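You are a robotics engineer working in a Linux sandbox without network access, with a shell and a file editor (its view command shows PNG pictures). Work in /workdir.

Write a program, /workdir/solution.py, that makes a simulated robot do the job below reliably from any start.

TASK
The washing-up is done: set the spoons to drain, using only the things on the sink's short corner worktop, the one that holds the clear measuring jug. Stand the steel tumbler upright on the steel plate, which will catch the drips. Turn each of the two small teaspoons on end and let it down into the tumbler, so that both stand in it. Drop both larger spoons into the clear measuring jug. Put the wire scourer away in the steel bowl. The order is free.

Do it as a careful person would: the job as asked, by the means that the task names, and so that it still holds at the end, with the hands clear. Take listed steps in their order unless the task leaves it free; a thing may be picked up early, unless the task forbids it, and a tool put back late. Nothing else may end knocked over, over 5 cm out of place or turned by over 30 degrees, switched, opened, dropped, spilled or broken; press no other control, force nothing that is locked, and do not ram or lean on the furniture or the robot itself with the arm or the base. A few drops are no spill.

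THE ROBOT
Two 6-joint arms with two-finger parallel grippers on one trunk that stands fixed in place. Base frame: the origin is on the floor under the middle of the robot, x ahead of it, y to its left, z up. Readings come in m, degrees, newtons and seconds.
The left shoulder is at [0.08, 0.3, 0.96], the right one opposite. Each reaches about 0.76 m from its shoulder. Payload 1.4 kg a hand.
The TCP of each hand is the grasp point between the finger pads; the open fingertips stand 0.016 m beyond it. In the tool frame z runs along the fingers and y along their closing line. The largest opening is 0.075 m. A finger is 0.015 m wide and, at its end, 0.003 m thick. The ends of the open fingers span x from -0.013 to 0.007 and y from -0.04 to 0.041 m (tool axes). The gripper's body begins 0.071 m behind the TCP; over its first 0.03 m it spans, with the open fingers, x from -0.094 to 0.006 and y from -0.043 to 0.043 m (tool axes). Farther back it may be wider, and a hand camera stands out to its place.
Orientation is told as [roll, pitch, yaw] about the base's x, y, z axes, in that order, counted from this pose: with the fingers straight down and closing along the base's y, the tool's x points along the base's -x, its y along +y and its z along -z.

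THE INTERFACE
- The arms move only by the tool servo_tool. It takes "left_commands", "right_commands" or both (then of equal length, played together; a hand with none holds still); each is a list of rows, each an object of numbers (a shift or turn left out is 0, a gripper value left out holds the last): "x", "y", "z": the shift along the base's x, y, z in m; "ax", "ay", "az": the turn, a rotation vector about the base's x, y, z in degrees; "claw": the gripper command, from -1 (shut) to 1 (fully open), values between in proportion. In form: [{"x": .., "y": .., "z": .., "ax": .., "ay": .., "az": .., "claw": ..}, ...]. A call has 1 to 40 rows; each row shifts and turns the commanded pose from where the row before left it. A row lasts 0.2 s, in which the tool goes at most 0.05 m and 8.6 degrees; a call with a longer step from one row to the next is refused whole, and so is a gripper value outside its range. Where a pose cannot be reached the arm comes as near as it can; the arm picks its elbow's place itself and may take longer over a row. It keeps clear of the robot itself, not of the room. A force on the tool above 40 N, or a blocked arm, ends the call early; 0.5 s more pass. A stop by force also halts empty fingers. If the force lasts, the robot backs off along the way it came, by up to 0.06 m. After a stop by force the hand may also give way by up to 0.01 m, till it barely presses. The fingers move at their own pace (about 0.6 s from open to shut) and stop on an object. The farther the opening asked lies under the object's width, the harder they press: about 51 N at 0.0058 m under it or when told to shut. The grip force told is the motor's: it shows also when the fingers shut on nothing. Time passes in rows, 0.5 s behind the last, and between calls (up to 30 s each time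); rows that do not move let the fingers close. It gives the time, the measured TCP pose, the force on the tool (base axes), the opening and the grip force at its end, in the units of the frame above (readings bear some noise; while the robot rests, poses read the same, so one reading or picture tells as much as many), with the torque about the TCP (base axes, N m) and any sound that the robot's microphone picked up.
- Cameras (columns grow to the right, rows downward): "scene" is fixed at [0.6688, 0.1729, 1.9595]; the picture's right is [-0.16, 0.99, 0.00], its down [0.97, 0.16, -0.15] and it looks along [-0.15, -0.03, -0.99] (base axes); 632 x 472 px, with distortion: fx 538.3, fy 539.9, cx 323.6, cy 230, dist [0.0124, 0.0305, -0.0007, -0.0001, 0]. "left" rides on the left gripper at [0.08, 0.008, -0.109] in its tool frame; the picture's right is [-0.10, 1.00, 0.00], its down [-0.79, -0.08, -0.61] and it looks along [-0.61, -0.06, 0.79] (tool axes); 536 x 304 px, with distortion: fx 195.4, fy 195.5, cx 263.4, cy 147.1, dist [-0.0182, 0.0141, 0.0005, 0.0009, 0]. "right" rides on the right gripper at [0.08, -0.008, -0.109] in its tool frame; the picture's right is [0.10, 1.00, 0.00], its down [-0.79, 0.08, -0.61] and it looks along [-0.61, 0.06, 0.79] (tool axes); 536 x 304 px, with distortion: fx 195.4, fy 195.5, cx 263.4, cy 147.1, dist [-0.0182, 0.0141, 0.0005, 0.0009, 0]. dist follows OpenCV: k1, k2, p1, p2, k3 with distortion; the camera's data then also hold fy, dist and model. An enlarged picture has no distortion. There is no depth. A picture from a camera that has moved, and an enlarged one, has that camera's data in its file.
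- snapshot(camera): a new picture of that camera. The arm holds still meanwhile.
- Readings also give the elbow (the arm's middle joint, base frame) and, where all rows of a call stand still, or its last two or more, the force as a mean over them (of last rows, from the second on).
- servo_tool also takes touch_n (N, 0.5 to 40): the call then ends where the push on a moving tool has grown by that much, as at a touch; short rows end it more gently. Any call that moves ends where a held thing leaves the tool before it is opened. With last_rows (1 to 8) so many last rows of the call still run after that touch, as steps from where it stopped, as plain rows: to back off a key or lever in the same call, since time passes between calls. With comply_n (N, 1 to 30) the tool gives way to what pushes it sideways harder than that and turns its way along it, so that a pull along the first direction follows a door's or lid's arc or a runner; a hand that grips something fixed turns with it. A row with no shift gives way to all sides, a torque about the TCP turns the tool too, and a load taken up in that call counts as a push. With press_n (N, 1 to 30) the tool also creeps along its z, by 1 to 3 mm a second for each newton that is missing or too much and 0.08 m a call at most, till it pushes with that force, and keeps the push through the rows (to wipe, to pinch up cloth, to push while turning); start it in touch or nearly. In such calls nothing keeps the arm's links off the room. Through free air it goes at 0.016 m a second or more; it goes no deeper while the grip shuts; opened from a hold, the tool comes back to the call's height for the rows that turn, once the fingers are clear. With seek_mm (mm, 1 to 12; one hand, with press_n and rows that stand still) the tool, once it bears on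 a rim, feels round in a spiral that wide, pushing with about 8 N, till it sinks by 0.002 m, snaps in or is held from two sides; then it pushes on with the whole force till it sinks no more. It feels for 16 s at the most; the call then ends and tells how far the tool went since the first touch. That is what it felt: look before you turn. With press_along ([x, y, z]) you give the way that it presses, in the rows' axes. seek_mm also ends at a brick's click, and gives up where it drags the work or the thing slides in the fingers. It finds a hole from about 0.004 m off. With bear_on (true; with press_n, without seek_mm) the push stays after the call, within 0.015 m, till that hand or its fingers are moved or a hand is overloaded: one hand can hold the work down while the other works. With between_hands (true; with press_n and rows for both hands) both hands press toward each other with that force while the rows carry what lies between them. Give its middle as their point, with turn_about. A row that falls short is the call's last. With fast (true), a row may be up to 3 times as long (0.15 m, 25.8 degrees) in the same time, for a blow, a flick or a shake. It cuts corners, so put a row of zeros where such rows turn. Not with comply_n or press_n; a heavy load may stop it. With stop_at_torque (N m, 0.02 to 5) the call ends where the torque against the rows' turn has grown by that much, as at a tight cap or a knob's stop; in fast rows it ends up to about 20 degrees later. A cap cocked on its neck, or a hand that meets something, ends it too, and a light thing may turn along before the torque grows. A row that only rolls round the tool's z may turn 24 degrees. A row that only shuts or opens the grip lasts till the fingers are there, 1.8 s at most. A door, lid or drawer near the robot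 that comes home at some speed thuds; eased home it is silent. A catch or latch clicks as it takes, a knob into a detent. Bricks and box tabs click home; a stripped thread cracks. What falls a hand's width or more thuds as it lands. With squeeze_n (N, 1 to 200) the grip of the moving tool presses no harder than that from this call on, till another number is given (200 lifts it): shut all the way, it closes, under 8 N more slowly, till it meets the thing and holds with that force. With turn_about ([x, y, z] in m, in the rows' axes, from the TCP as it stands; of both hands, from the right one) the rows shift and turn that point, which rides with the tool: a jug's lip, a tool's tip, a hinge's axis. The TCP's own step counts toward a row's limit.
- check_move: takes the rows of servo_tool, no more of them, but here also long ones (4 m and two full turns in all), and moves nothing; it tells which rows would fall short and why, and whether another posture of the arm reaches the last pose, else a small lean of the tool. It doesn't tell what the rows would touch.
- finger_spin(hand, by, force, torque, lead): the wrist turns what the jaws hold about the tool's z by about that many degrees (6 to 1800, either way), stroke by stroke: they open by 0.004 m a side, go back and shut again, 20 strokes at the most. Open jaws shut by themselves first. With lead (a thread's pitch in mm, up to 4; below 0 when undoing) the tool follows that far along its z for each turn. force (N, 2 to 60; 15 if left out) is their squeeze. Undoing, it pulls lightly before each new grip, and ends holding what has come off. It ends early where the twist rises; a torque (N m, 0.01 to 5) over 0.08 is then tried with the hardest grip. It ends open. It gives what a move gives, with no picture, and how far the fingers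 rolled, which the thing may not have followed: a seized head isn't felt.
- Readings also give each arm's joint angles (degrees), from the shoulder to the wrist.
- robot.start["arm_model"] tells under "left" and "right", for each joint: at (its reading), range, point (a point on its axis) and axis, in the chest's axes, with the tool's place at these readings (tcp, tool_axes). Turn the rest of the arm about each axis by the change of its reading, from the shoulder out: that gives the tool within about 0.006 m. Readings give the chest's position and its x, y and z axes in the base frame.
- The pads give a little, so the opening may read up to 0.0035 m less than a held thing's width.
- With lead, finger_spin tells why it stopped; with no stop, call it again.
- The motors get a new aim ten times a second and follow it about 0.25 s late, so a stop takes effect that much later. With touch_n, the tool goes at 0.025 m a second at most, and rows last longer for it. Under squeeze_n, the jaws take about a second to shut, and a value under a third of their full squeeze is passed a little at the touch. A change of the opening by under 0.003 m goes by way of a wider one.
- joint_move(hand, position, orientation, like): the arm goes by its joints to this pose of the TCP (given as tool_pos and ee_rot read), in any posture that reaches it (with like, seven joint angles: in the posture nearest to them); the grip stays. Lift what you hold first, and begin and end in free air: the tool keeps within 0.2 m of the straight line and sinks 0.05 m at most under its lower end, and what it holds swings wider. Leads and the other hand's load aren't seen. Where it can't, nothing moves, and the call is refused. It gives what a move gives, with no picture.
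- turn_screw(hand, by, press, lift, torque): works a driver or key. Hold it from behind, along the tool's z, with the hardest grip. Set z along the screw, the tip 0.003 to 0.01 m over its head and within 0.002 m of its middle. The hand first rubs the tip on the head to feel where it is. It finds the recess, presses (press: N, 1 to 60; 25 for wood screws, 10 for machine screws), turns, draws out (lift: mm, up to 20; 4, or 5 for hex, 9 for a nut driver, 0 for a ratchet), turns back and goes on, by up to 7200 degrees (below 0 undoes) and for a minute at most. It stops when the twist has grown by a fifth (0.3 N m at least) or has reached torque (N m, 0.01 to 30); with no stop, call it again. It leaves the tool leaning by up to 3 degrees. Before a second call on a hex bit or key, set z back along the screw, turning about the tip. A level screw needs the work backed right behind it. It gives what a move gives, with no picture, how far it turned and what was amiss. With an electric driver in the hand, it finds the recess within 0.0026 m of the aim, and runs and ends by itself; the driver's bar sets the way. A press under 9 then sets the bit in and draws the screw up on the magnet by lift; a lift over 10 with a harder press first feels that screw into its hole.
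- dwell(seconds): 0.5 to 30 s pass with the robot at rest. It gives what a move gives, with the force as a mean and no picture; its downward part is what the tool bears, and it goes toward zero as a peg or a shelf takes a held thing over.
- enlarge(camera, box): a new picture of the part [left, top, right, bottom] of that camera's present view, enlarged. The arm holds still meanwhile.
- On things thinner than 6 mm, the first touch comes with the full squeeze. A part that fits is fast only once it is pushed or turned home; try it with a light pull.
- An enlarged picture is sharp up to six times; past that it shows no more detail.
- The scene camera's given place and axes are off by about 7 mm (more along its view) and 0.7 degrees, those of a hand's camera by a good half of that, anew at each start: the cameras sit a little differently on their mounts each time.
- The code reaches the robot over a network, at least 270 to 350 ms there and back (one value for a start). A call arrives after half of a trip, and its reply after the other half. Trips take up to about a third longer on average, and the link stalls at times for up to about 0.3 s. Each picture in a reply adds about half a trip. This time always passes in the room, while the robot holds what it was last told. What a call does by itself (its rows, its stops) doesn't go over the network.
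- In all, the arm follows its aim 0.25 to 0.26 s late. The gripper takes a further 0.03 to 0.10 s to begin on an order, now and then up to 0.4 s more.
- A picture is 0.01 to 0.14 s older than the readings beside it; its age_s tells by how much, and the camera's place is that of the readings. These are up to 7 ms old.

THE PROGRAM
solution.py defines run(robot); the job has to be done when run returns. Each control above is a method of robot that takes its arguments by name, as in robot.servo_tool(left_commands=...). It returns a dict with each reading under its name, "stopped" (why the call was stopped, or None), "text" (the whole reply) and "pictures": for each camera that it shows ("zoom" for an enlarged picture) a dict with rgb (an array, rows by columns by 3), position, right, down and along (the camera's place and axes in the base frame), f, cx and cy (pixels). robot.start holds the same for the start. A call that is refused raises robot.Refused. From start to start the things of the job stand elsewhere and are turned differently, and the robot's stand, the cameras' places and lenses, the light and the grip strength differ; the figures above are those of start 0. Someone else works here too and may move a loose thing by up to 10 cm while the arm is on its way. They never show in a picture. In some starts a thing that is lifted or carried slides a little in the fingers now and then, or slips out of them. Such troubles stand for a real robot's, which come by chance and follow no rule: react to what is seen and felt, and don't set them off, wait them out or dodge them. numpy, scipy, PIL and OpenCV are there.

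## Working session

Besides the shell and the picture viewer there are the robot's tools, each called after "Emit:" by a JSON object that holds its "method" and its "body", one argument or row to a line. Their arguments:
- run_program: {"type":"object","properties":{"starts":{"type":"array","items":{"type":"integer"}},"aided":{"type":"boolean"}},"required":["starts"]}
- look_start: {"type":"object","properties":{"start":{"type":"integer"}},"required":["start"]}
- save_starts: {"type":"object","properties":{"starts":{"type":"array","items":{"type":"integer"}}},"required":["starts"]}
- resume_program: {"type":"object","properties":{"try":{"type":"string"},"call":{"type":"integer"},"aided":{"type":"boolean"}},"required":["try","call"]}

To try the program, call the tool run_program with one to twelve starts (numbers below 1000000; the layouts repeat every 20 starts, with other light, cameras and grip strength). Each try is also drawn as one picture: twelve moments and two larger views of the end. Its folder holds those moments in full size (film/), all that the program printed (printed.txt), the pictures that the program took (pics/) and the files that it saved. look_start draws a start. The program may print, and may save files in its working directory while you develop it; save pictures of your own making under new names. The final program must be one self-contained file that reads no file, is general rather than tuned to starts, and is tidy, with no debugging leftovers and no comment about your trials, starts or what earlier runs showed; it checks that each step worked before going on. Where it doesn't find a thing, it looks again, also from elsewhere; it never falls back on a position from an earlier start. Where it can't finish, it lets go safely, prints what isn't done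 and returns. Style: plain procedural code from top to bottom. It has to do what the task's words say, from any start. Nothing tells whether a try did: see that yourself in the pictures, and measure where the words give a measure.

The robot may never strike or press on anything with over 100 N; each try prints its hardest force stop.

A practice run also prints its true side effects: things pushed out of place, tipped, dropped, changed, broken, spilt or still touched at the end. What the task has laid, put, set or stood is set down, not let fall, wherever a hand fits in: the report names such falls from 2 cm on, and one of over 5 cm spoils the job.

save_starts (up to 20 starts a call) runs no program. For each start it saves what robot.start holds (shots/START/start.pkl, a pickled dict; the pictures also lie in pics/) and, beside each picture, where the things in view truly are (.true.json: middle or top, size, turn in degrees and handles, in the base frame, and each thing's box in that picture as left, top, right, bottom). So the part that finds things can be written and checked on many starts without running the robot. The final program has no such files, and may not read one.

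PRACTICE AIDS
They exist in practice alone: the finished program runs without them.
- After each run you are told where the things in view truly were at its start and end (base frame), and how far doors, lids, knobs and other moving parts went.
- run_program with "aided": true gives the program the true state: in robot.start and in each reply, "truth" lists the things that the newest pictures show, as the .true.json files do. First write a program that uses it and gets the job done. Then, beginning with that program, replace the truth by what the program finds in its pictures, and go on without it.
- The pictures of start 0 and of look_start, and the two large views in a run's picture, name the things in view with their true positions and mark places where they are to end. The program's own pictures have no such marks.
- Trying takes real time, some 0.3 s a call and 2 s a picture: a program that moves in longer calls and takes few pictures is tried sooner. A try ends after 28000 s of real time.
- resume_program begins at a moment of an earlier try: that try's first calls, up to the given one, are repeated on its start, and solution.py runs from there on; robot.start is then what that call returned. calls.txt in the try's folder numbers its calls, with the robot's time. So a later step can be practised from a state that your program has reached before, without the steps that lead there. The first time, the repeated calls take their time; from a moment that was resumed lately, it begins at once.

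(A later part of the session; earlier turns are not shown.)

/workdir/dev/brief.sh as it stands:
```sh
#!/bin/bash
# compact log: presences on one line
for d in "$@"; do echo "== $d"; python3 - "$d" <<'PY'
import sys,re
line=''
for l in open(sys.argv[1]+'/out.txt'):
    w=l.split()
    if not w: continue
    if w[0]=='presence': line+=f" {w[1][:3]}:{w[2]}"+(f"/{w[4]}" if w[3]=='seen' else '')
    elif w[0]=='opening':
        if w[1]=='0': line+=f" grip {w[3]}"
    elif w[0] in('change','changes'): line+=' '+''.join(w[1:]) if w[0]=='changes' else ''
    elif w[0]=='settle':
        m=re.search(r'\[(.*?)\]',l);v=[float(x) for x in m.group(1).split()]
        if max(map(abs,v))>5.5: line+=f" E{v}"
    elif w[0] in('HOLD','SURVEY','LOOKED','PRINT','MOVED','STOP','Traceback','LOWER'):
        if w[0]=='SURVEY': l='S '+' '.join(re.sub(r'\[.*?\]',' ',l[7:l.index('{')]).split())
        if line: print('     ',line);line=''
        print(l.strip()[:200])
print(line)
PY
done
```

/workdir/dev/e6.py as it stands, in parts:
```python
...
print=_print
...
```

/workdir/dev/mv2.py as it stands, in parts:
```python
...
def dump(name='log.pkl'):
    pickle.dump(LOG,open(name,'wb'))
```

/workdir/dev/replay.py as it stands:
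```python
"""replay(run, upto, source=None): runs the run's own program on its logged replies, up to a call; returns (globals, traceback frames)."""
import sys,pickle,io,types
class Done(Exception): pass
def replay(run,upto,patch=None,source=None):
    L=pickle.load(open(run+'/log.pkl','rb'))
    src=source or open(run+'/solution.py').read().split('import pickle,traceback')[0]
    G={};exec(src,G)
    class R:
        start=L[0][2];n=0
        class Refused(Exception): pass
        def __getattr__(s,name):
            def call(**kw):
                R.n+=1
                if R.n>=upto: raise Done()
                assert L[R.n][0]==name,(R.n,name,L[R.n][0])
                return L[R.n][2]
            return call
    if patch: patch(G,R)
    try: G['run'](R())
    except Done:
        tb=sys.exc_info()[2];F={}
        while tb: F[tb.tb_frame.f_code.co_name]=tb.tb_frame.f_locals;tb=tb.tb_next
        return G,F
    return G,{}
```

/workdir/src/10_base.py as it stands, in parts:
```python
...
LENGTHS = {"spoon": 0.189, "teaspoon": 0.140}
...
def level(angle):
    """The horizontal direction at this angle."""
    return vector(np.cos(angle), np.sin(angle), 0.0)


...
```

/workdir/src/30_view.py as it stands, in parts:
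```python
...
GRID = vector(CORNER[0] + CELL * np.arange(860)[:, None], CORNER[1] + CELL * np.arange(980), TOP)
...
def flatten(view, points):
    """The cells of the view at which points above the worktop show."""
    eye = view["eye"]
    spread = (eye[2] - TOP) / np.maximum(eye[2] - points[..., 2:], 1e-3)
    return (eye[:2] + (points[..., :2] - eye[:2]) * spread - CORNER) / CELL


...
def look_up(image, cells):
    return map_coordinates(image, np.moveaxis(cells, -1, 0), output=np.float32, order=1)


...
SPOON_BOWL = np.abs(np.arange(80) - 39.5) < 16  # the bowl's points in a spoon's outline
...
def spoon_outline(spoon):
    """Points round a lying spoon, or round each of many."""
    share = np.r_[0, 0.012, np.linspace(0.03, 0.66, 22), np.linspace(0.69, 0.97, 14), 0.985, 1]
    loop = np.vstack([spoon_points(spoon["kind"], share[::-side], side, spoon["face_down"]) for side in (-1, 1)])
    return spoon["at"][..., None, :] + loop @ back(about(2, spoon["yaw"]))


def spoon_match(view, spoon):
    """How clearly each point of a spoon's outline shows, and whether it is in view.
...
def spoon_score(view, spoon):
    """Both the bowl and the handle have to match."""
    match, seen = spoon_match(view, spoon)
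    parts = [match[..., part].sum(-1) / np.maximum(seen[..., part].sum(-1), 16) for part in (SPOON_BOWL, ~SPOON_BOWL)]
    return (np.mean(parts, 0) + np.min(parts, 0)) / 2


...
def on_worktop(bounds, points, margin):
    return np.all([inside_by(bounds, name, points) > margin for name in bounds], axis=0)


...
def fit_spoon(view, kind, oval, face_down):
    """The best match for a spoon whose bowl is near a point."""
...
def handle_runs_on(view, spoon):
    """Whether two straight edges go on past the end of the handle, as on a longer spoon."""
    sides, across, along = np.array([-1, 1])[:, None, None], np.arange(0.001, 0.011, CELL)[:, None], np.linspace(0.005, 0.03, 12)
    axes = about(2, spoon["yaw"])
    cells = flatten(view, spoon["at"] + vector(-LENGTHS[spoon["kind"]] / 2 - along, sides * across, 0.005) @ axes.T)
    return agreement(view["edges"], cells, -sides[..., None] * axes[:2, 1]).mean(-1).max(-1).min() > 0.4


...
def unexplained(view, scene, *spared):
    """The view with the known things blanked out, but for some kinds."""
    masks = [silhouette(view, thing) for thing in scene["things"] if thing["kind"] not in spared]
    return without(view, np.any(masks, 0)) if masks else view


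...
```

```bash
cd /workdir; bash dev/brief.sh runs/014_start105 runs/014_start108 runs/014_start100 | grep -v "^ *\[('jug"; grep SURVEY runs/014_start105/out.txt
```

```text
== runs/014_start105
S pla 0.90 bow 0.87 jug 0.71 tum 0.96 sco 0.59 tea 0.83 tea 0.81 spo 0.79 spo 0.74
S pla 0.90 bow 0.87 jug 0.71 tum 0.96 sco 0.59 tea 0.83 tea 0.81 spo 0.79 spo 0.74
LOOKED left 6 [-0.69  0.43 -0.64 -1.09  0.73  0.31  0.54] 9 9 n27 t68.8
HOLD tumbler left cost 0.1/0.1 beta 30 end -1 lever 0.073 width 0.0660  n27 t68.8
       tum:0.23 tum:0.14
PRINT take: the tumbler no longer shows where it was n36 t90.8
S pla 0.90 bow 0.87 jug 0.71 tum 0.95 sco 0.59 tea 0.83 spo 0.79d spo 0.74d
HOLD tumbler left cost 0.0/0.0 beta 30 end -1 lever 0.063 width 0.0660  n44 t101.1
PRINT take: there is no free way n44 t101.1
S pla 0.90 bow 0.87 jug 0.71 tum 0.95 sco 0.59 tea 0.83 spo 0.79d spo 0.74d
HOLD tumbler left cost 1.0/1.0 beta 30 end -1 lever 0.073 width 0.0660  n52 t120.3
PRINT take: there is no free way n52 t120.3
S pla 0.90 bow 0.87 jug 0.71 tum 0.95 sco 0.59 tea 0.83 spo 0.79d spo 0.74d
HOLD tumbler left cost 2.0/2.0 beta 35 end -1 lever 0.053 width 0.0660  n60 t137.2
PRINT take: there is no free way n60 t137.2
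S pla 0.90 bow 0.87 jug 0.71 tum 0.95 sco 0.59 tea 0.83 spo 0.79d spo 0.74d
HOLD tumbler left cost 3.0/3.0 beta 40 end -1 lever 0.063 width 0.0660  n68 t152.8
PRINT take: there is no free way n68 t152.8
S pla 0.90 bow 0.87 jug 0.71 tum 0.95 sco 0.59 tea 0.83 spo 0.79d spo 0.74d
HOLD spoon left cost 0.7/2.0 beta -10 end 1 lever 0.137 width 0.0104  n76 t169.1
       spo:0.66/49 spo:0.65/48 spo:0.63/49 spo:0.62/48 grip 0.0099 jug:0.69
LOWER 3/5 -1/5 -6/2 -3/-2 1/4 -2/4 -7/-3 -3/-6 1/-0 -2/-3 -1/-2 err [-1. -0. -1.] gap 25  n103 t227.0
S pla 0.90 bow 0.87 jug 0.71 tum 0.95 sco 0.59 tea 0.83 spo 0.74d
HOLD spoon left cost 0.6/1.8 beta -10 end -1 lever 0.160 width 0.0389  n114 t241.5
       spo:0.50/50 spo:0.40/48 spo:0.40/48 spo:0.44/48 grip 0.0384 jug:0.81
LOWER -10/-18 -0/-17 1/-16 -4/-17 -1/-13 0/2 1/3 0/3 -0/3 -2/3 -2/3 1/4 -1/2 err [ 0.  0. -1.] gap 15  n145 t311.4
S pla 0.90 bow 0.87 jug 0.70 tum 0.95 sco 0.59 tea 0.83 tea 0.47
HOLD tumbler left cost 4.0/4.0 beta 40 end -1 lever 0.072 width 0.0660  n156 t325.2
       tum:0.97 tum:0.97 tum:0.97 tum:0.96 grip 0.0654 pla:0.91
LOWER -1/2 -1/2 3/6 err [1. 0. 3.] gap 4  n180 t371.4
S pla 0.91 bow 0.87 jug 0.70 tum 0.77 sco 0.59 tea 0.83 tea 0.81
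HOLD teaspoon left cost 0.5/0.8 beta 0 end -1 lever 0.115 width 0.0288  n191 t384.4
       tea:0.72/60 tea:0.66/59 tea:0.65/60 tea:0.66/60 grip 0.0274 tum:0.80
LOWER 1/4 -1/3 1/4 -2/2 1/4 -2/4 0/4 -0/3 err [-1.  1. -0.] gap 14  n215 t437.3
S pla 0.91 bow 0.87 jug 0.70 tum 0.70 sco 0.59 tea 0.81
HOLD teaspoon left cost 4.2/4.7 beta 20 end 1 lever 0.094 width 0.0077  n226 t451.0
       tea:0.78/71 tea:0.74/73 tea:0.72/73 tea:0.70/76 grip 0.0064 tum:0.80
LOWER -0/-8 -1/-10 2/-7 1/5 1/6 -1/4 -1/4 -1/6 -1/6 -0/6 err [-0.  0. -0.] gap 14  n253 t513.5
S pla 0.91 bow 0.87 jug 0.70 tum 0.71 sco 0.59
S pla 0.91 bow 0.87 jug 0.70 tum 0.70 sco 0.59
LOOKED right 2 [-0.52  0.08  0.15  1.4  -2.65 -3.5  -0.01] 5 5 n280 t579.2
S pla 0.91 bow 0.87 jug 0.70 tum 0.71 sco 0.59
LOOKED right 6 [-0.06  0.49  0.03  1.32 -3.41 -3.1   0.27] 5 5 n294 t621.8
HOLD scourer right cost 1.0/4.7 beta 60 end -1 lever 0.027 width 0.0380  n294 t621.8
       sco:0.29 sco:0.27 sco:0.32 sco:0.24 grip 0.0391 bow:0.90
LOWER -6/-13 -3/-16 1/6 2/8 -1/6 err [-1.  1. -1.] gap 13  n316 t669.0
S pla 0.91 bow 0.87 jug 0.70 tum 0.71 sco 0.68
PRINT The job is done. n327 t682.3

== runs/014_start108
S pla 0.92 bow 0.88 jug 0.66 tum 0.92 sco 0.61 tea 0.84 tea 0.83 spo 0.81 spo 0.62
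S pla 0.92 bow 0.88 jug 0.64 tum 0.92 sco 0.62 tea 0.84 tea 0.83 spo 0.82 spo 0.62
LOOKED left 6 [ 0.11  0.43 -0.58 -1.38  0.6   3.78  0.44] 9 9 n37 t76.8
HOLD tumbler left cost 1.1/2.2 beta 20 end -1 lever 0.074 width 0.0660  n37 t76.8
       tum:0.96 tum:0.96 tum:0.94 tum:0.92 grip 0.066 pla:0.92
LOWER -3/3 -4/1 5/13 err [ 4. -0.  5.] gap 6  n65 t133.8
S pla 0.92 bow 0.88 jug 0.64 tum 0.90 sco 0.62 tea 0.84 tea 0.83 spo 0.81 spo 0.63
HOLD spoon left cost 0.7/2.1 beta -10 end 1 lever 0.137 width 0.0104  n81 t148.4
       spo:0.77/48 spo:0.74/46 spo:0.30/48 spo:0.65/46 grip 0.0099 jug:0.72
LOWER -17/-19 5/-14 -1/-15 -0/-16 2/-14 -2/4 -2/3 -2/2 -1/4 -3/2 err [ 0. -1. -3.] gap 23  n107 t212.7
S pla 0.92 bow 0.88 jug 0.62 tum 0.90 sco 0.62 tea 0.84 tea 0.83 spo 0.81
HOLD teaspoon left cost 1.0/1.3 beta -10 end -1 lever 0.119 width 0.0288  n123 t226.2
       tea:0.66/54 tea:0.63/54 E[3.5, 0.1, 5.8] tea:0.67/56 tea:0.61/56 grip 0.0274 tum:0.79
LOWER 0/3 0/7 -4/7 -3/8 -4/9 -4/8 -3/7 -6/9 err [-1. -0. -6.] gap 8  n147 t297.6
S pla 0.92 bow 0.88 jug 0.62 tum 0.84 sco 0.62 tea 0.84 spo 0.81
HOLD teaspoon left cost 5.3/5.6 beta -10 end -1 lever 0.119 width 0.0288  n163 t313.0
       tea:0.65/54 tea:0.61/54 tea:0.50/55 tea:0.38/54 grip 0.0274 tum:0.76
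LOWER -2/-12 -6/-17 2/-16 -4/7 -3/4 -2/6 -1/6 -0/8 -3/7 -5/8 err [ 1. -1. -5.] gap 9  n191 t392.9
S pla 0.92 bow 0.88 jug 0.62 tum 0.76 sco 0.62 spo 0.81
HOLD spoon left cost 0.1/8.6 beta -10 end -1 lever 0.097 width 0.0070  n207 t408.1
       spo:0.62/55 spo:0.61/52 spo:0.35/49 spo:0.50/47 grip 0.0059
STOP 221 stopped in row 1 (left hand): the held thing left the tool; the commanded pose is now the measured one | clock: 456.2
PRINT put: the left arm stopped: stopped in row 1 (left hand): the held thing left the tool; the commanded pose is now the measured one n221 t456.2
S pla 0.92 bow 0.88 jug 0.62 tum 0.76 sco 0.62 spo 0.82
HOLD spoon left cost 1.8/5.8 beta -30 end -1 lever 0.164 width 0.0389  n235 t466.7
       spo:0.50/48 spo:0.40/46 spo:0.31/48 spo:0.36/48 grip 0.0101
PRINT take: the fingers did not close on the spoon as meant n247 t513.7
S pla 0.92 bow 0.88 jug 0.62 tum 0.76 sco 0.62 spo 0.82
HOLD spoon left cost 0.9/2.2 beta -20 end -1 lever 0.165 width 0.0389  n261 t524.3
       spo:0.52/46 spo:0.47/46 spo:0.48/46 spo:0.47/46 grip 0.0371 jug:0.72
LOWER -3/-15 -2/-15 -0/-15 4/3 1/5 -2/3 -1/2 1/4 1/4 1/5 0/5 -0/5 -1/4 err [-1. -1. -1.] gap 15  n293 t604.4
S pla 0.92 bow 0.88 jug 0.62 tum 0.76 sco 0.62
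S pla 0.92 bow 0.88 jug 0.62 tum 0.76 sco 0.62
LOOKED right 4 [ 0.25 -0.04  0.04 -1.09 -0.26 -1.68  0.64] 5 5 n330 t671.9
HOLD scourer right cost 1.0/10.3 beta 40 end -1 lever 0.026 width 0.0380  n330 t671.9
       sco:0.19 sco:0.13 sco:0.02
PRINT take: the scourer no longer shows where it was n338 t700.1
S pla 0.92 bow 0.88 jug 0.62 tum 0.77 sco 0.61
HOLD scourer right cost 2.0/11.4 beta 60 end -1 lever 0.027 width 0.0380  n351 t708.9
       sco:0.63 sco:0.60 sco:0.58 sco:0.50 grip 0.0367 E[15.7, -0.4, 3.6] bow:0.89
LOWER -6/-13 -3/-14 -3/-17 err [-0. -1. -3.] gap 18  n375 t764.3
S pla 0.92 bow 0.88 jug 0.62 tum 0.76 sco 0.60
PRINT The job is done. n391 t778.9

== runs/014_start100
S pla 0.83 bow 0.87 jug 0.70 tum 0.96 sco 0.54 tea 0.81 spo 0.78 tea 0.75 spo 0.62
S pla 0.83 bow 0.87 jug 0.70 tum 0.96 sco 0.54 tea 0.81 spo 0.78 tea 0.75 spo 0.69
LOOKED left 6 [ 0.26 -0.19 -1.06  7.77  0.58  0.46  0.61] 9 9 n37 t72.7
HOLD tumbler left cost 0.0/0.0 beta 25 end -1 lever 0.063 width 0.0660  n37 t72.7
       tum:0.96 tum:0.95 tum:0.94 tum:0.94 grip 0.0657 pla:0.91
LOWER -2/2 0/2 5/8 err [2. 1. 5.] gap 7  n61 t123.5
S pla 0.83 bow 0.87 jug 0.70 tum 0.82 sco 0.54 tea 0.81 spo 0.78 tea 0.77 spo 0.70
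HOLD spoon left cost 1.5/2.0 beta -20 end -1 lever 0.164 width 0.0389  n77 t137.6
       spo:0.41/46 spo:0.39/46 spo:0.43/46 spo:0.29/46 E[-10.9, -1.4, 0.6] grip 0.0
PRINT take: the fingers did not close on the spoon as meant n92 t173.2
S pla 0.83 bow 0.87 jug 0.70 tum 0.82 sco 0.54 tea 0.81 spo 0.80 tea 0.77 spo 0.62
HOLD spoon left cost 0.5/0.8 beta 0 end -1 lever 0.156 width 0.0389  n106 t183.5
       spo:0.56/50 spo:0.56/47 spo:0.43/48 spo:0.52/47 grip 0.0369 jug:0.64
LOWER -7/-18 3/-15 0/-15 -0/-15 1/-14 -0/3 -3/2 0/4 -1/4 0/4 -0/4 err [-0.  0. -0.] gap 16  n137 t252.6
S pla 0.83 bow 0.87 jug 0.71 tum 0.82 sco 0.54 tea 0.81 tea 0.77 spo 0.62
HOLD spoon left cost 0.5/2.6 beta 0 end 1 lever 0.133 width 0.0104  n153 t266.0
       spo:0.78/48 spo:0.78/48 spo:0.75/48 E[1.0, 0.3, 5.7] spo:0.57/48 grip 0.0098 jug:0.77
LOWER -7/-16 10/-6 -10/-16 1/-15 -1/-16 1/-15 -1/-15 1/-15 -2/4 -2/3 -2/4 -1/4 err [ 0. -1. -1.] gap 25  n183 t343.3
S pla 0.83 bow 0.87 jug 0.72 tum 0.82 sco 0.55 tea 0.81 tea 0.77
HOLD teaspoon left cost 1.1/1.7 beta 0 end 1 lever 0.098 width 0.0077  n199 t356.5
       tea:0.76/59 tea:0.69/60 tea:0.77/61 tea:0.73/61 grip 0.0067 tum:0.85
LOWER 3/6 -3/5 -0/8 -1/7 -1/8 0/8 -2/6 1/7 err [ 1. -1.  1.] gap 15  n227 t421.1
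S pla 0.83 bow 0.87 jug 0.72 tum 0.79 sco 0.55 tea 0.77
HOLD teaspoon left cost 1.1/1.7 beta 0 end 1 lever 0.098 width 0.0077  n243 t435.9
       tea:0.69/58 tea:0.70/59 tea:0.66/61 tea:0.59/61 grip 0.0068 tum:0.88
LOWER -3/-12 -1/-12 -2/5 1/7 1/8 1/9 -1/8 0/8 -0/7 -0/7 err [ 0. -0. -0.] gap 14  n273 t508.4
S pla 0.83 bow 0.87 jug 0.72 tum 0.73 sco 0.55
S pla 0.83 bow 0.87 jug 0.72 tum 0.73 sco 0.55
LOOKED right 4 [-0.18  0.    0.87 -0.43  0.6  -3.21 -0.03] 5 5 n310 t578.9
HOLD scourer right cost 1.0/5.5 beta 60 end -1 lever 0.027 width 0.0380  n310 t578.9
       sco:0.47 sco:0.44 sco:0.46 sco:0.41 grip 0.0392 bow:0.90
LOWER -3/5 -0/4 0/7 -4/4 4/7 err [1. 0. 4.] gap 18  n331 t632.7
S pla 0.83 bow 0.87 jug 0.72 tum 0.73 sco 0.60
PRINT The job is done. n347 t646.7

SURVEY pla[618, 395]0.90 bow[670, -37]0.87 jug[742, 176]0.71 tum[430, 467]0.96 sco[504, -68]0.59 tea[382, 272]0.83 tea[336, 402]0.81 spo[479, 158]0.79 spo[375, 70]0.74 {'spoon': 0, 'teaspoon': 0} {} n7 t6.7
SURVEY pla[618, 395]0.90 bow[670, -37]0.87 jug[742, 176]0.71 tum[430, 467]0.96 sco[504, -68]0.59 tea[382, 272]0.83 tea[336, 402]0.81 spo[479, 158]0.79 spo[374, 70]0.74 {'spoon': 0, 'teaspoon': 0} {} n27 t68.8
SURVEY pla[618, 395]0.90 bow[670, -37]0.87 jug[742, 176]0.71 tum[407, 422]0.95 sco[504, -68]0.59 tea[382, 272]0.83 spo[479, 157]0.79d spo[374, 69]0.74d {'spoon': 0, 'teaspoon': 1} {'teaspoon': 16} n44 t101.1
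SURVEY pla[618, 395]0.90 bow[670, -37]0.87 jug[742, 176]0.71 tum[407, 422]0.95 sco[504, -68]0.59 tea[382, 272]0.83 spo[479, 157]0.79d spo[374, 69]0.74d {'spoon': 0, 'teaspoon': 1} {'teaspoon': 16} n52 t120.3
SURVEY pla[618, 395]0.90 bow[670, -37]0.87 jug[742, 176]0.71 tum[407, 422]0.95 sco[504, -68]0.59 tea[382, 272]0.83 spo[479, 157]0.79d spo[374, 69]0.74d {'spoon': 0, 'teaspoon': 1} {'teaspoon': 16} n60 t137.2
SURVEY pla[618, 395]0.90 bow[670, -37]0.87 jug[742, 176]0.71 tum[407, 422]0.95 sco[504, -68]0.59 tea[382, 272]0.83 spo[479, 157]0.79d spo[374, 69]0.74d {'spoon': 0, 'teaspoon': 1} {'teaspoon': 16} n68 t152.8
SURVEY pla[618, 395]0.90 bow[670, -37]0.87 jug[742, 176]0.71 tum[407, 422]0.95 sco[504, -68]0.59 tea[382, 272]0.83 spo[479, 157]0.79d spo[374, 69]0.74d {'spoon': 0, 'teaspoon': 1} {'teaspoon': 16} n76 t169.1
SURVEY pla[618, 395]0.90 bow[670, -37]0.87 jug[742, 176]0.71 tum[407, 422]0.95 sco[504, -68]0.59 tea[382, 272]0.83 spo[374, 69]0.74d {'spoon': 1, 'teaspoon': 1} {'teaspoon': 16, 'spoon': 348} n114 t241.5
SURVEY pla[618, 395]0.90 bow[670, -37]0.87 jug[742, 176]0.70 tum[407, 422]0.95 sco[504, -68]0.59 tea[382, 272]0.83 tea[336, 401]0.47 {'spoon': 2, 'teaspoon': 0} {'teaspoon': 16, 'spoon': 352} n156 t325.2
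SURVEY pla[618, 395]0.91 bow[670, -37]0.87 jug[742, 176]0.70 tum[621, 396]0.77 sco[504, -68]0.59 tea[382, 272]0.83 tea[336, 402]0.81 {'spoon': 2, 'teaspoon': 0} {'teaspoon': 16, 'spoon': 352} n191 t384.4
SURVEY pla[618, 395]0.91 bow[670, -37]0.87 jug[742, 176]0.70 tum[620, 395]0.70 sco[504, -68]0.59 tea[336, 402]0.81 {'spoon': 2, 'teaspoon': 1} {'teaspoon': 8, 'spoon': 352} n226 t451.0
SURVEY pla[618, 395]0.91 bow[670, -37]0.87 jug[742, 176]0.70 tum[620, 395]0.71 sco[504, -68]0.59 {'spoon': 2, 'teaspoon': 2} {'teaspoon': 356, 'spoon': 352} n264 t527.3
SURVEY pla[618, 395]0.91 bow[670, -37]0.87 jug[742, 176]0.70 tum[620, 395]0.70 sco[504, -68]0.59 {'spoon': 2, 'teaspoon': 2} {'teaspoon': 356, 'spoon': 352} n280 t579.2
SURVEY pla[618, 395]0.91 bow[670, -37]0.87 jug[742, 176]0.70 tum[620, 395]0.71 sco[504, -68]0.59 {'spoon': 2, 'teaspoon': 2} {'teaspoon': 356, 'spoon': 352} n294 t621.8
SURVEY pla[618, 395]0.91 bow[669, -37]0.87 jug[742, 176]0.70 tum[620, 395]0.71 sco[679, -30]0.68 {'spoon': 2, 'teaspoon': 2} {'teaspoon': 356, 'spoon': 352} n327 t682.3
```

View /workdir/runs/014_start105/film.png

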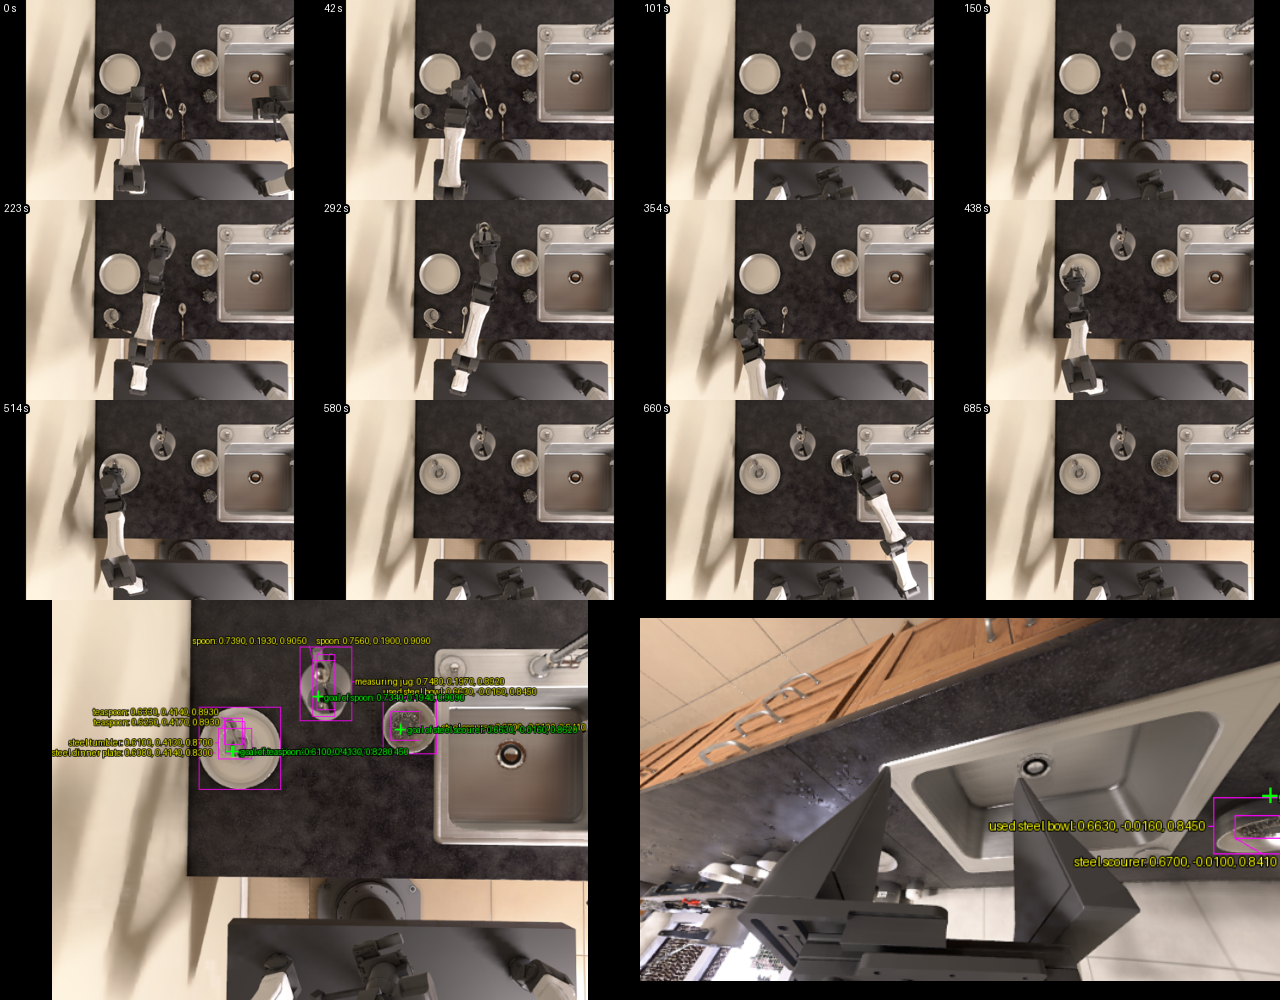

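```bash
cd /workdir; export OMP_NUM_THREADS=1 OPENBLAS_NUM_THREADS=1; cat > /tmp/r1.py <<'EOF'
import sys; sys.path.insert(0,'dev')
import numpy as np, cv2
from replay import replay
np.set_printoptions(precision=4,suppress=True,linewidth=170)
G,F=replay('runs/014_start105',45)
print(F.keys())
scene=F['carry_out']['scene'];hold=F['carry_out']['hold'];arm=hold['arm']
q=G['joints_for'](arm,hold['above']);shape=G['hand_shape'](arm,arm['opening'])
print('above',hold['above'][0],np.degrees(q))
print(G['clearance'](arm,scene,q[None],shape),G['clearance'](arm,scene,arm['joints'][None],shape))
for t in scene['things']:
    print(t['kind'],G['clearance'](arm,dict(scene,things=[t]),q[None],shape),t.get('spoons'),'standing' in t)
v=scene['view'];im=np.clip(np.exp(v['light'])-10,0,255).astype(np.uint8)
cv2.imwrite('/tmp/v.png',cv2.resize(im[100:350,500:780],None,fx=3,fy=3))
EOF
python3 /tmp/r1.py
```

```text
take: the tumbler no longer shows where it was
take: there is no free way
dict_keys(['replay', 'run', 'carry_out', 'attempt', 'withdraw', 'slide_to', 'follow', 'servo', 'call'])
above [0.3534 0.4034 0.918 ] [ 23.6837 -25.2442 157.7266 -11.3094  -3.2642   1.8387]
[0.] [0.0354]
plate [0.0597] None False
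bowl [0.0597] None False
jug [0.0597] False False
tumbler [0.] True True
scourer [0.0597] None False
teaspoon [0.0597] None False
spoon [0.0597] None False
spoon [0.0597] None False
```

View /tmp/v.png

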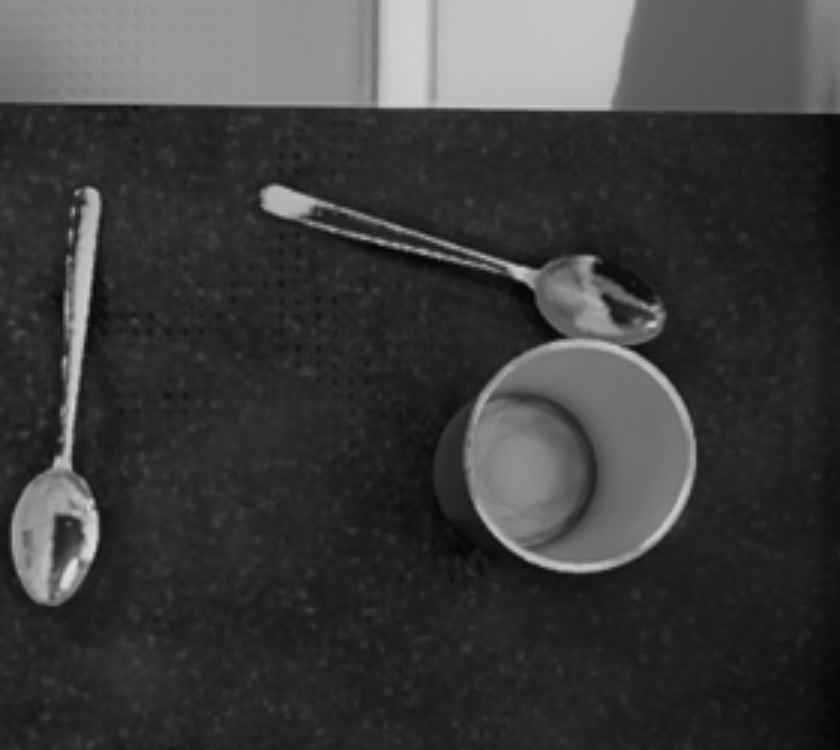

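```bash
cd /workdir; export OMP_NUM_THREADS=1 OPENBLAS_NUM_THREADS=1; cat > /tmp/r2.py <<'EOF'
import sys,pickle; sys.path.insert(0,'dev')
import numpy as np, cv2
from replay import replay
np.set_printoptions(precision=2,suppress=True,linewidth=170)
S=[]
def patch(G,R):
    old=G['survey']
    def sv(*a):
        r=old(*a);S.append(r);return r
    G['survey']=sv
G,F=replay('runs/014_start105',45,patch)
pickle.dump(S,open('/tmp/S.pkl','wb'))
globals().update({k:v for k,v in G.items() if not k.startswith('__')})
a,b=S[-2],S[-1]
sp=[t for t in a['things'] if t['kind']=='teaspoon'][1]
sc=dict(b,things=[t for t in b['things'] if t['kind'] not in LENGTHS])
rest=unexplained(b['view'],sc,'plate')
for v in (a['view'],b['view'],rest):
    m,s=spoon_match(v,sp);print(spoon_score(v,sp),m[SPOON_BOWL],s[SPOON_BOWL])
lg=~on_worktop(b['bounds'],GRID,0.0)
print(b['bounds'],look_up(lg,flatten(rest,spoon_outline(sp))))
oval=sp['at']+0.34*0.14*level(sp['yaw'])
for fd in (False,True): print(fit_spoon(rest,'teaspoon',oval,fd))
print(handle_runs_on(rest,sp))
EOF
python3 /tmp/r2.py
```

```text
take: the tumbler no longer shows where it was
take: there is no free wayTraceback (most recent call last):
  File "/tmp/r2.py", line 12, in <module>
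    pickle.dump(S,open('/tmp/S.pkl','wb'))
    ~~~~~~~~~~~^^^^^^^^^^^^^^^^^^^^^^^^^^^
AttributeError: Can't get local object 'replay.<locals>.R'
```

```bash
cd /workdir; export OMP_NUM_THREADS=1 OPENBLAS_NUM_THREADS=1; sed -i '/pickle.dump/d' /tmp/r2.py; python3 /tmp/r2.py
```

```text
take: the tumbler no longer shows where it was
take: there is no free way
0.805716344004906 [0.83 0.62 0.64 0.68 0.77 0.85 0.87 0.9  0.88 0.88 0.89 0.85 0.86 0.75 0.7  0.82 0.77 0.77 0.8  0.74 0.82 0.89 0.89 0.9  0.89 0.84 0.8  0.88 0.84 0.62 0.54 0.8 ] [1. 1. 1. 1. 1. 1. 1. 1. 1. 1. 1. 1. 1. 1. 1. 1. 1. 1. 1. 1. 1. 1. 1. 1. 1. 1. 1. 1. 1. 1. 1. 1.]
0.3701133390777209 [ 0.84  0.62  0.64  0.68  0.78  0.22 -0.62 -0.35 -0.11  0.06 -0.55 -0.46  0.83  0.75  0.7   0.82  0.77  0.75 -0.09 -0.59 -0.65 -0.69 -0.72 -0.67 -0.59 -0.01  0.79  0.89
  0.83  0.71  0.58  0.8 ] [1. 1. 1. 1. 1. 1. 1. 1. 1. 1. 1. 1. 1. 1. 1. 1. 1. 1. 1. 1. 1. 1. 1. 1. 1. 1. 1. 1. 1. 1. 1. 1.]
0.44047061558909406 [ 0.84  0.62  0.64  0.68  0.    0.    0.    0.    0.    0.    0.    0.    0.    0.75  0.7   0.82  0.77  0.75 -0.09 -0.59 -0.65 -0.69 -0.72 -0.67 -0.59 -0.01  0.79  0.89
  0.83  0.71  0.58  0.8 ] [1. 1. 1. 1. 0. 0. 0. 0. 0. 0. 0. 0. 0. 1. 1. 1. 1. 1. 1. 1. 1. 1. 1. 1. 1. 1. 1. 1. 1. 1. 1. 1.]
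{'wall': (np.float64(0.5360000000000001), np.float64(-0.009999999999999995)), 'front': (np.float64(0.28000000000000014), np.float64(0.015000000000000013)), 'sink': (np.float64(-0.10599999999999987), np.float64(-0.009999999999999995))} [0. 0. 0. 0. 0. 0. 0. 0. 0. 0. 0. 0. 0. 0. 0. 0. 0. 0. 0. 0. 0. 0. 0. 0. 0. 0. 0. 0. 0. 0. 0. 0. 0. 0. 0. 0. 0. 0. 0. 0. 0. 0. 0. 0. 0. 0. 0. 0. 0. 0. 0. 0. 0. 0. 0. 0.
 0. 0. 0. 0. 0. 0. 0. 0. 0. 0. 0. 0. 0. 0. 0. 0. 0. 0. 0. 0. 0. 0. 0. 0.]
{'kind': 'teaspoon', 'at': array([0.34, 0.4 , 0.82]), 'yaw': array(1.25), 'face_down': False, 'score': 0.4699188173018415}
{'kind': 'teaspoon', 'at': array([0.34, 0.4 , 0.82]), 'yaw': array(1.28), 'face_down': True, 'score': 0.4513958073367913}
False
```

```bash
cd /workdir; grep -n -A16 "beta -20 end -1 lever 0.164" runs/014_start100/out.txt | cut -c1-170; echo; sed -n '/cost 0.1\/8.6/,/cost 0.9\/2.2/p' runs/014_start108/out.txt | cut -c1-250;  sed -n '/cost 1.0\/10.3/,$p' runs/014_start108/out.txt | cut -c1-250
```

```text
23:HOLD spoon left cost 1.5/2.0 beta -20 end -1 lever 0.164 width 0.0389  n77 t137.6
24-   opening 0.0589 -> 0.0589 n79 t156.3
25-   presence spoon 0.41 seen 46 n80 t156.3
26-   settle [ 2.   0.  -0.7] dz -0.0 w 0.0589 F [-4.9, 0.5, -0.5] n81 t159.8
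27-   presence spoon 0.39 seen 46 n82 t159.8
28-   settle [-0.3 -0.1 -0.2] dz 0.3 w 0.0589 F [0.4, 0.1, 0.9] n83 t162.1
29-   presence spoon 0.43 seen 46 n84 t162.1
30-   settle [-0.   0.4 -0.4] dz 0.3 w 0.0589 F [-1.2, 0.4, 1.0] n85 t164.7
31-   presence spoon 0.29 seen 46 n86 t164.7
32-   settle [-10.9  -1.4   0.6] dz 3.3 w 0.0589 F [7.7, -1.6, -0.9] n91 t171.6
33-   opening 0 -> 0.0 n92 t173.2
34-PRINT take: the fingers did not close on the spoon as meant n92 t173.2
35-   opening 0.0589 -> 0.0588 n93 t175.1
36-   opening 0.075 -> 0.0748 n95 t179.2
37-SURVEY pla[749, 409]0.83 bow[709, -58]0.87 jug[719, 133]0.70 tum[754, 412]0.82 sco[373, -51]0.54 tea[463, 271]0.81 spo[423, 210]0.80 tea[457, 419]0.77 spo[419, 64]0.62
38-   changes [('jug', 0), ('tumbler', 0)]
39-HOLD spoon left cost 0.5/0.8 beta 0 end -1 lever 0.156 width 0.0389  n106 t183.5

HOLD spoon left cost 0.1/8.6 beta -10 end -1 lever 0.097 width 0.0070  n207 t408.1
   opening 0.027 -> 0.0268 n209 t437.1
   presence spoon 0.62 seen 55 n210 t437.1
   settle [-1.9 -1.2 -1. ] dz 1.3 w 0.0268 F [5.1, -2.1, 2.3] n211 t441.2
   presence spoon 0.61 seen 52 n212 t441.2
   settle [-0.7  0.3 -0.2] dz 0.3 w 0.0268 F [2.4, -0.7, 0.6] n214 t444.7
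   presence spoon 0.35 seen 49 n215 t444.7
   settle [ 0.8 -0.   0.9] dz -1.0 w 0.0268 F [-0.3, 0.0, 1.3] n216 t447.6
   presence spoon 0.50 seen 47 n217 t447.6
   settle [ 0.5 -0.  -0.8] dz 0.7 w 0.0268 F [0.2, -0.5, 1.5] n218 t449.7
   opening 0 -> 0.0059 n219 t451.3
STOP 221 stopped in row 1 (left hand): the held thing left the tool; the commanded pose is now the measured one | clock: 456.2
left_tool_pos: [0.4684, 0.1853, 0.8728]
left_ee_rot: [-0.6, -8.2, 4.3]
left_ft_force: [-0.3, -0.2, -0.3]
left_ft_torque: [0.01, 0.01, 0.02]
left_gripper_width: 0.0
left_gripper_force: 42.0
left_joint angles: [14.6, 38.6, 0.0, 76.5, 57.0, 92.0, 18.7]
left_elbow: [0.2395, 0.254, 1.1659]
r
PRINT put: the left arm stopped: stopped in row 1 (left hand): the held thing left the tool; the commanded pose is now the measured one n221 t456.2
   opening 0.027 -> 0.0269 n222 t457.9
   opening 0.075 -> 0.0746 n224 t462.4
SURVEY pla[802, 389]0.92 bow[711, -3]0.88 jug[691, 141]0.62 tum[768, 381]0.76 sco[391, -94]0.62 spo[465, 178]0.82 {'spoon': 1, 'teaspoon': 2} {'spoon': 340, 'teaspoon': 8} n235 t466.7
   changes [('jug', 19), ('tumbler', 0)]
HOLD spoon left cost 1.8/5.8 beta -30 end -1 lever 0.164 width 0.0389  n235 t466.7
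   opening 0.0589 -> 0.0588 n237 t499.2
   presence spoon 0.50 seen 48 n238 t499.2
   settle [-3.3 -0.1  0.4] dz 1.4 w 0.0588 F [1.7, -0.9, 1.7] n239 t503.3
   presence spoon 0.40 seen 46 n240 t503.3
   settle [ 2.  -0.1  1.6] dz -2.4 w 0.0588 F [-7.0, 2.7, -1.3] n242 t507.1
   presence spoon 0.31 seen 48 n243 t507.1
   settle [2.2 0.  0.1] dz -1.2 w 0.0588 F [-5.5, 1.9, -0.3] n244 t509.8
   presence spoon 0.36 seen 48 n245 t509.8
   settle [-0.5  0.5  0.1] dz 0.2 w 0.0588 F [-6.1, 0.6, 0.6] n246 t511.8
   opening 0 -> 0.0101 n247 t513.7
PRINT take: the fingers did not close on the spoon as meant n247 t513.7
   opening 0.0589 -> 0.0589 n248 t515.5
   opening 0.075 -> 0.0749 n250 t519.8
SURVEY pla[802, 389]0.92 bow[711, -3]0.88 jug[692, 141]0.62 tum[768, 381]0.76 sco[391, -94]0.62 spo[450, 178]0.82 {'spoon': 1, 'teaspoon': 2} {'spoon': 340, 'teaspoon': 8} n261 t524.3
   changes [('jug', 34), ('tumbler', 0)]
HOLD spoon left cost 0.9/2.2 beta -20 end -1 lever 0.165 width 0.0389  n261 t524.3
HOLD scourer right cost 1.0/10.3 beta 40 end -1 lever 0.026 width 0.0380  n330 t671.9
   opening 0.075 -> 0.0748 n332 t693.2
   presence scourer 0.19 n333 t693.2
   settle [-2.1 -0.3  1.6] dz 0.6 w 0.0748 F [1.1, 1.6, 0.0] n335 t697.9
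   presence scourer 0.13 n336 t697.9
   settle [2.6 0.9 1.2] dz -2.8 w 0.0748 F [-4.2, -3.5, 1.8] n337 t700.1
   presence scourer 0.02 n338 t700.1
PRINT take: the scourer no longer shows where it was n338 t700.1
   opening 0.075 -> 0.0748 n340 t705.0
SURVEY pla[802, 389]0.92 bow[711, -3]0.88 jug[691, 141]0.62 tum[768, 381]0.77 sco[391, -94]0.61 {'spoon': 2, 'teaspoon': 2} {'spoon': 344, 'teaspoon': 8} n351 t708.9
   changes [('jug', 0), ('tumbler', 0)]
HOLD scourer right cost 2.0/11.4 beta 60 end -1 lever 0.027 width 0.0380  n351 t708.9
   opening 0.075 -> 0.0748 n353 t729.6
   presence scourer 0.63 n354 t729.6
   settle [-0.5  0.2  1. ] dz -0.6 w 0.0748 F [0.6, -1.0, 3.3] n355 t733.1
   presence scourer 0.60 n356 t733.1
   settle [-0.8  0.5  1.2] dz -0.7 w 0.0748 F [-0.9, -0.9, 1.3] n357 t735.4
   presence scourer 0.58 n358 t735.4
   settle [0.9 0.9 1.9] dz -2.1 w 0.0748 F [-1.9, -1.4, 1.0] n359 t737.9
   presence scourer 0.50 n360 t737.9
   settle [-0.9 -0.9  0. ] dz 0.4 w 0.0748 F [1.2, 1.4, -2.5] n363 t742.4
   opening 0 -> 0.0367 n364 t744.9
   settle [15.7 -0.4  3.6] dz -15.5 w 0.0367 F [-6.5, -2.8, -0.4] n370 t758.5
   presence bowl 0.89 n372 t758.5
LOWER -6/-13 -3/-14 -3/-17 err [-0. -1. -3.] gap 18  n375 t764.3
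   opening 0.075 -> 0.0745 n378 t769.1
   opening 0.075 -> 0.0746 n380 t773.0
SURVEY pla[802, 389]0.92 bow[711, -5]0.88 jug[691, 141]0.62 tum[768, 381]0.76 sco[721, -2]0.60 {'spoon': 2, 'teaspoon': 2} {'spoon': 344, 'teaspoon': 8} n391 t778.9
   changes [('jug', 277), ('tumbler', 0)]
PRINT The job is done. n391 t778.9
```

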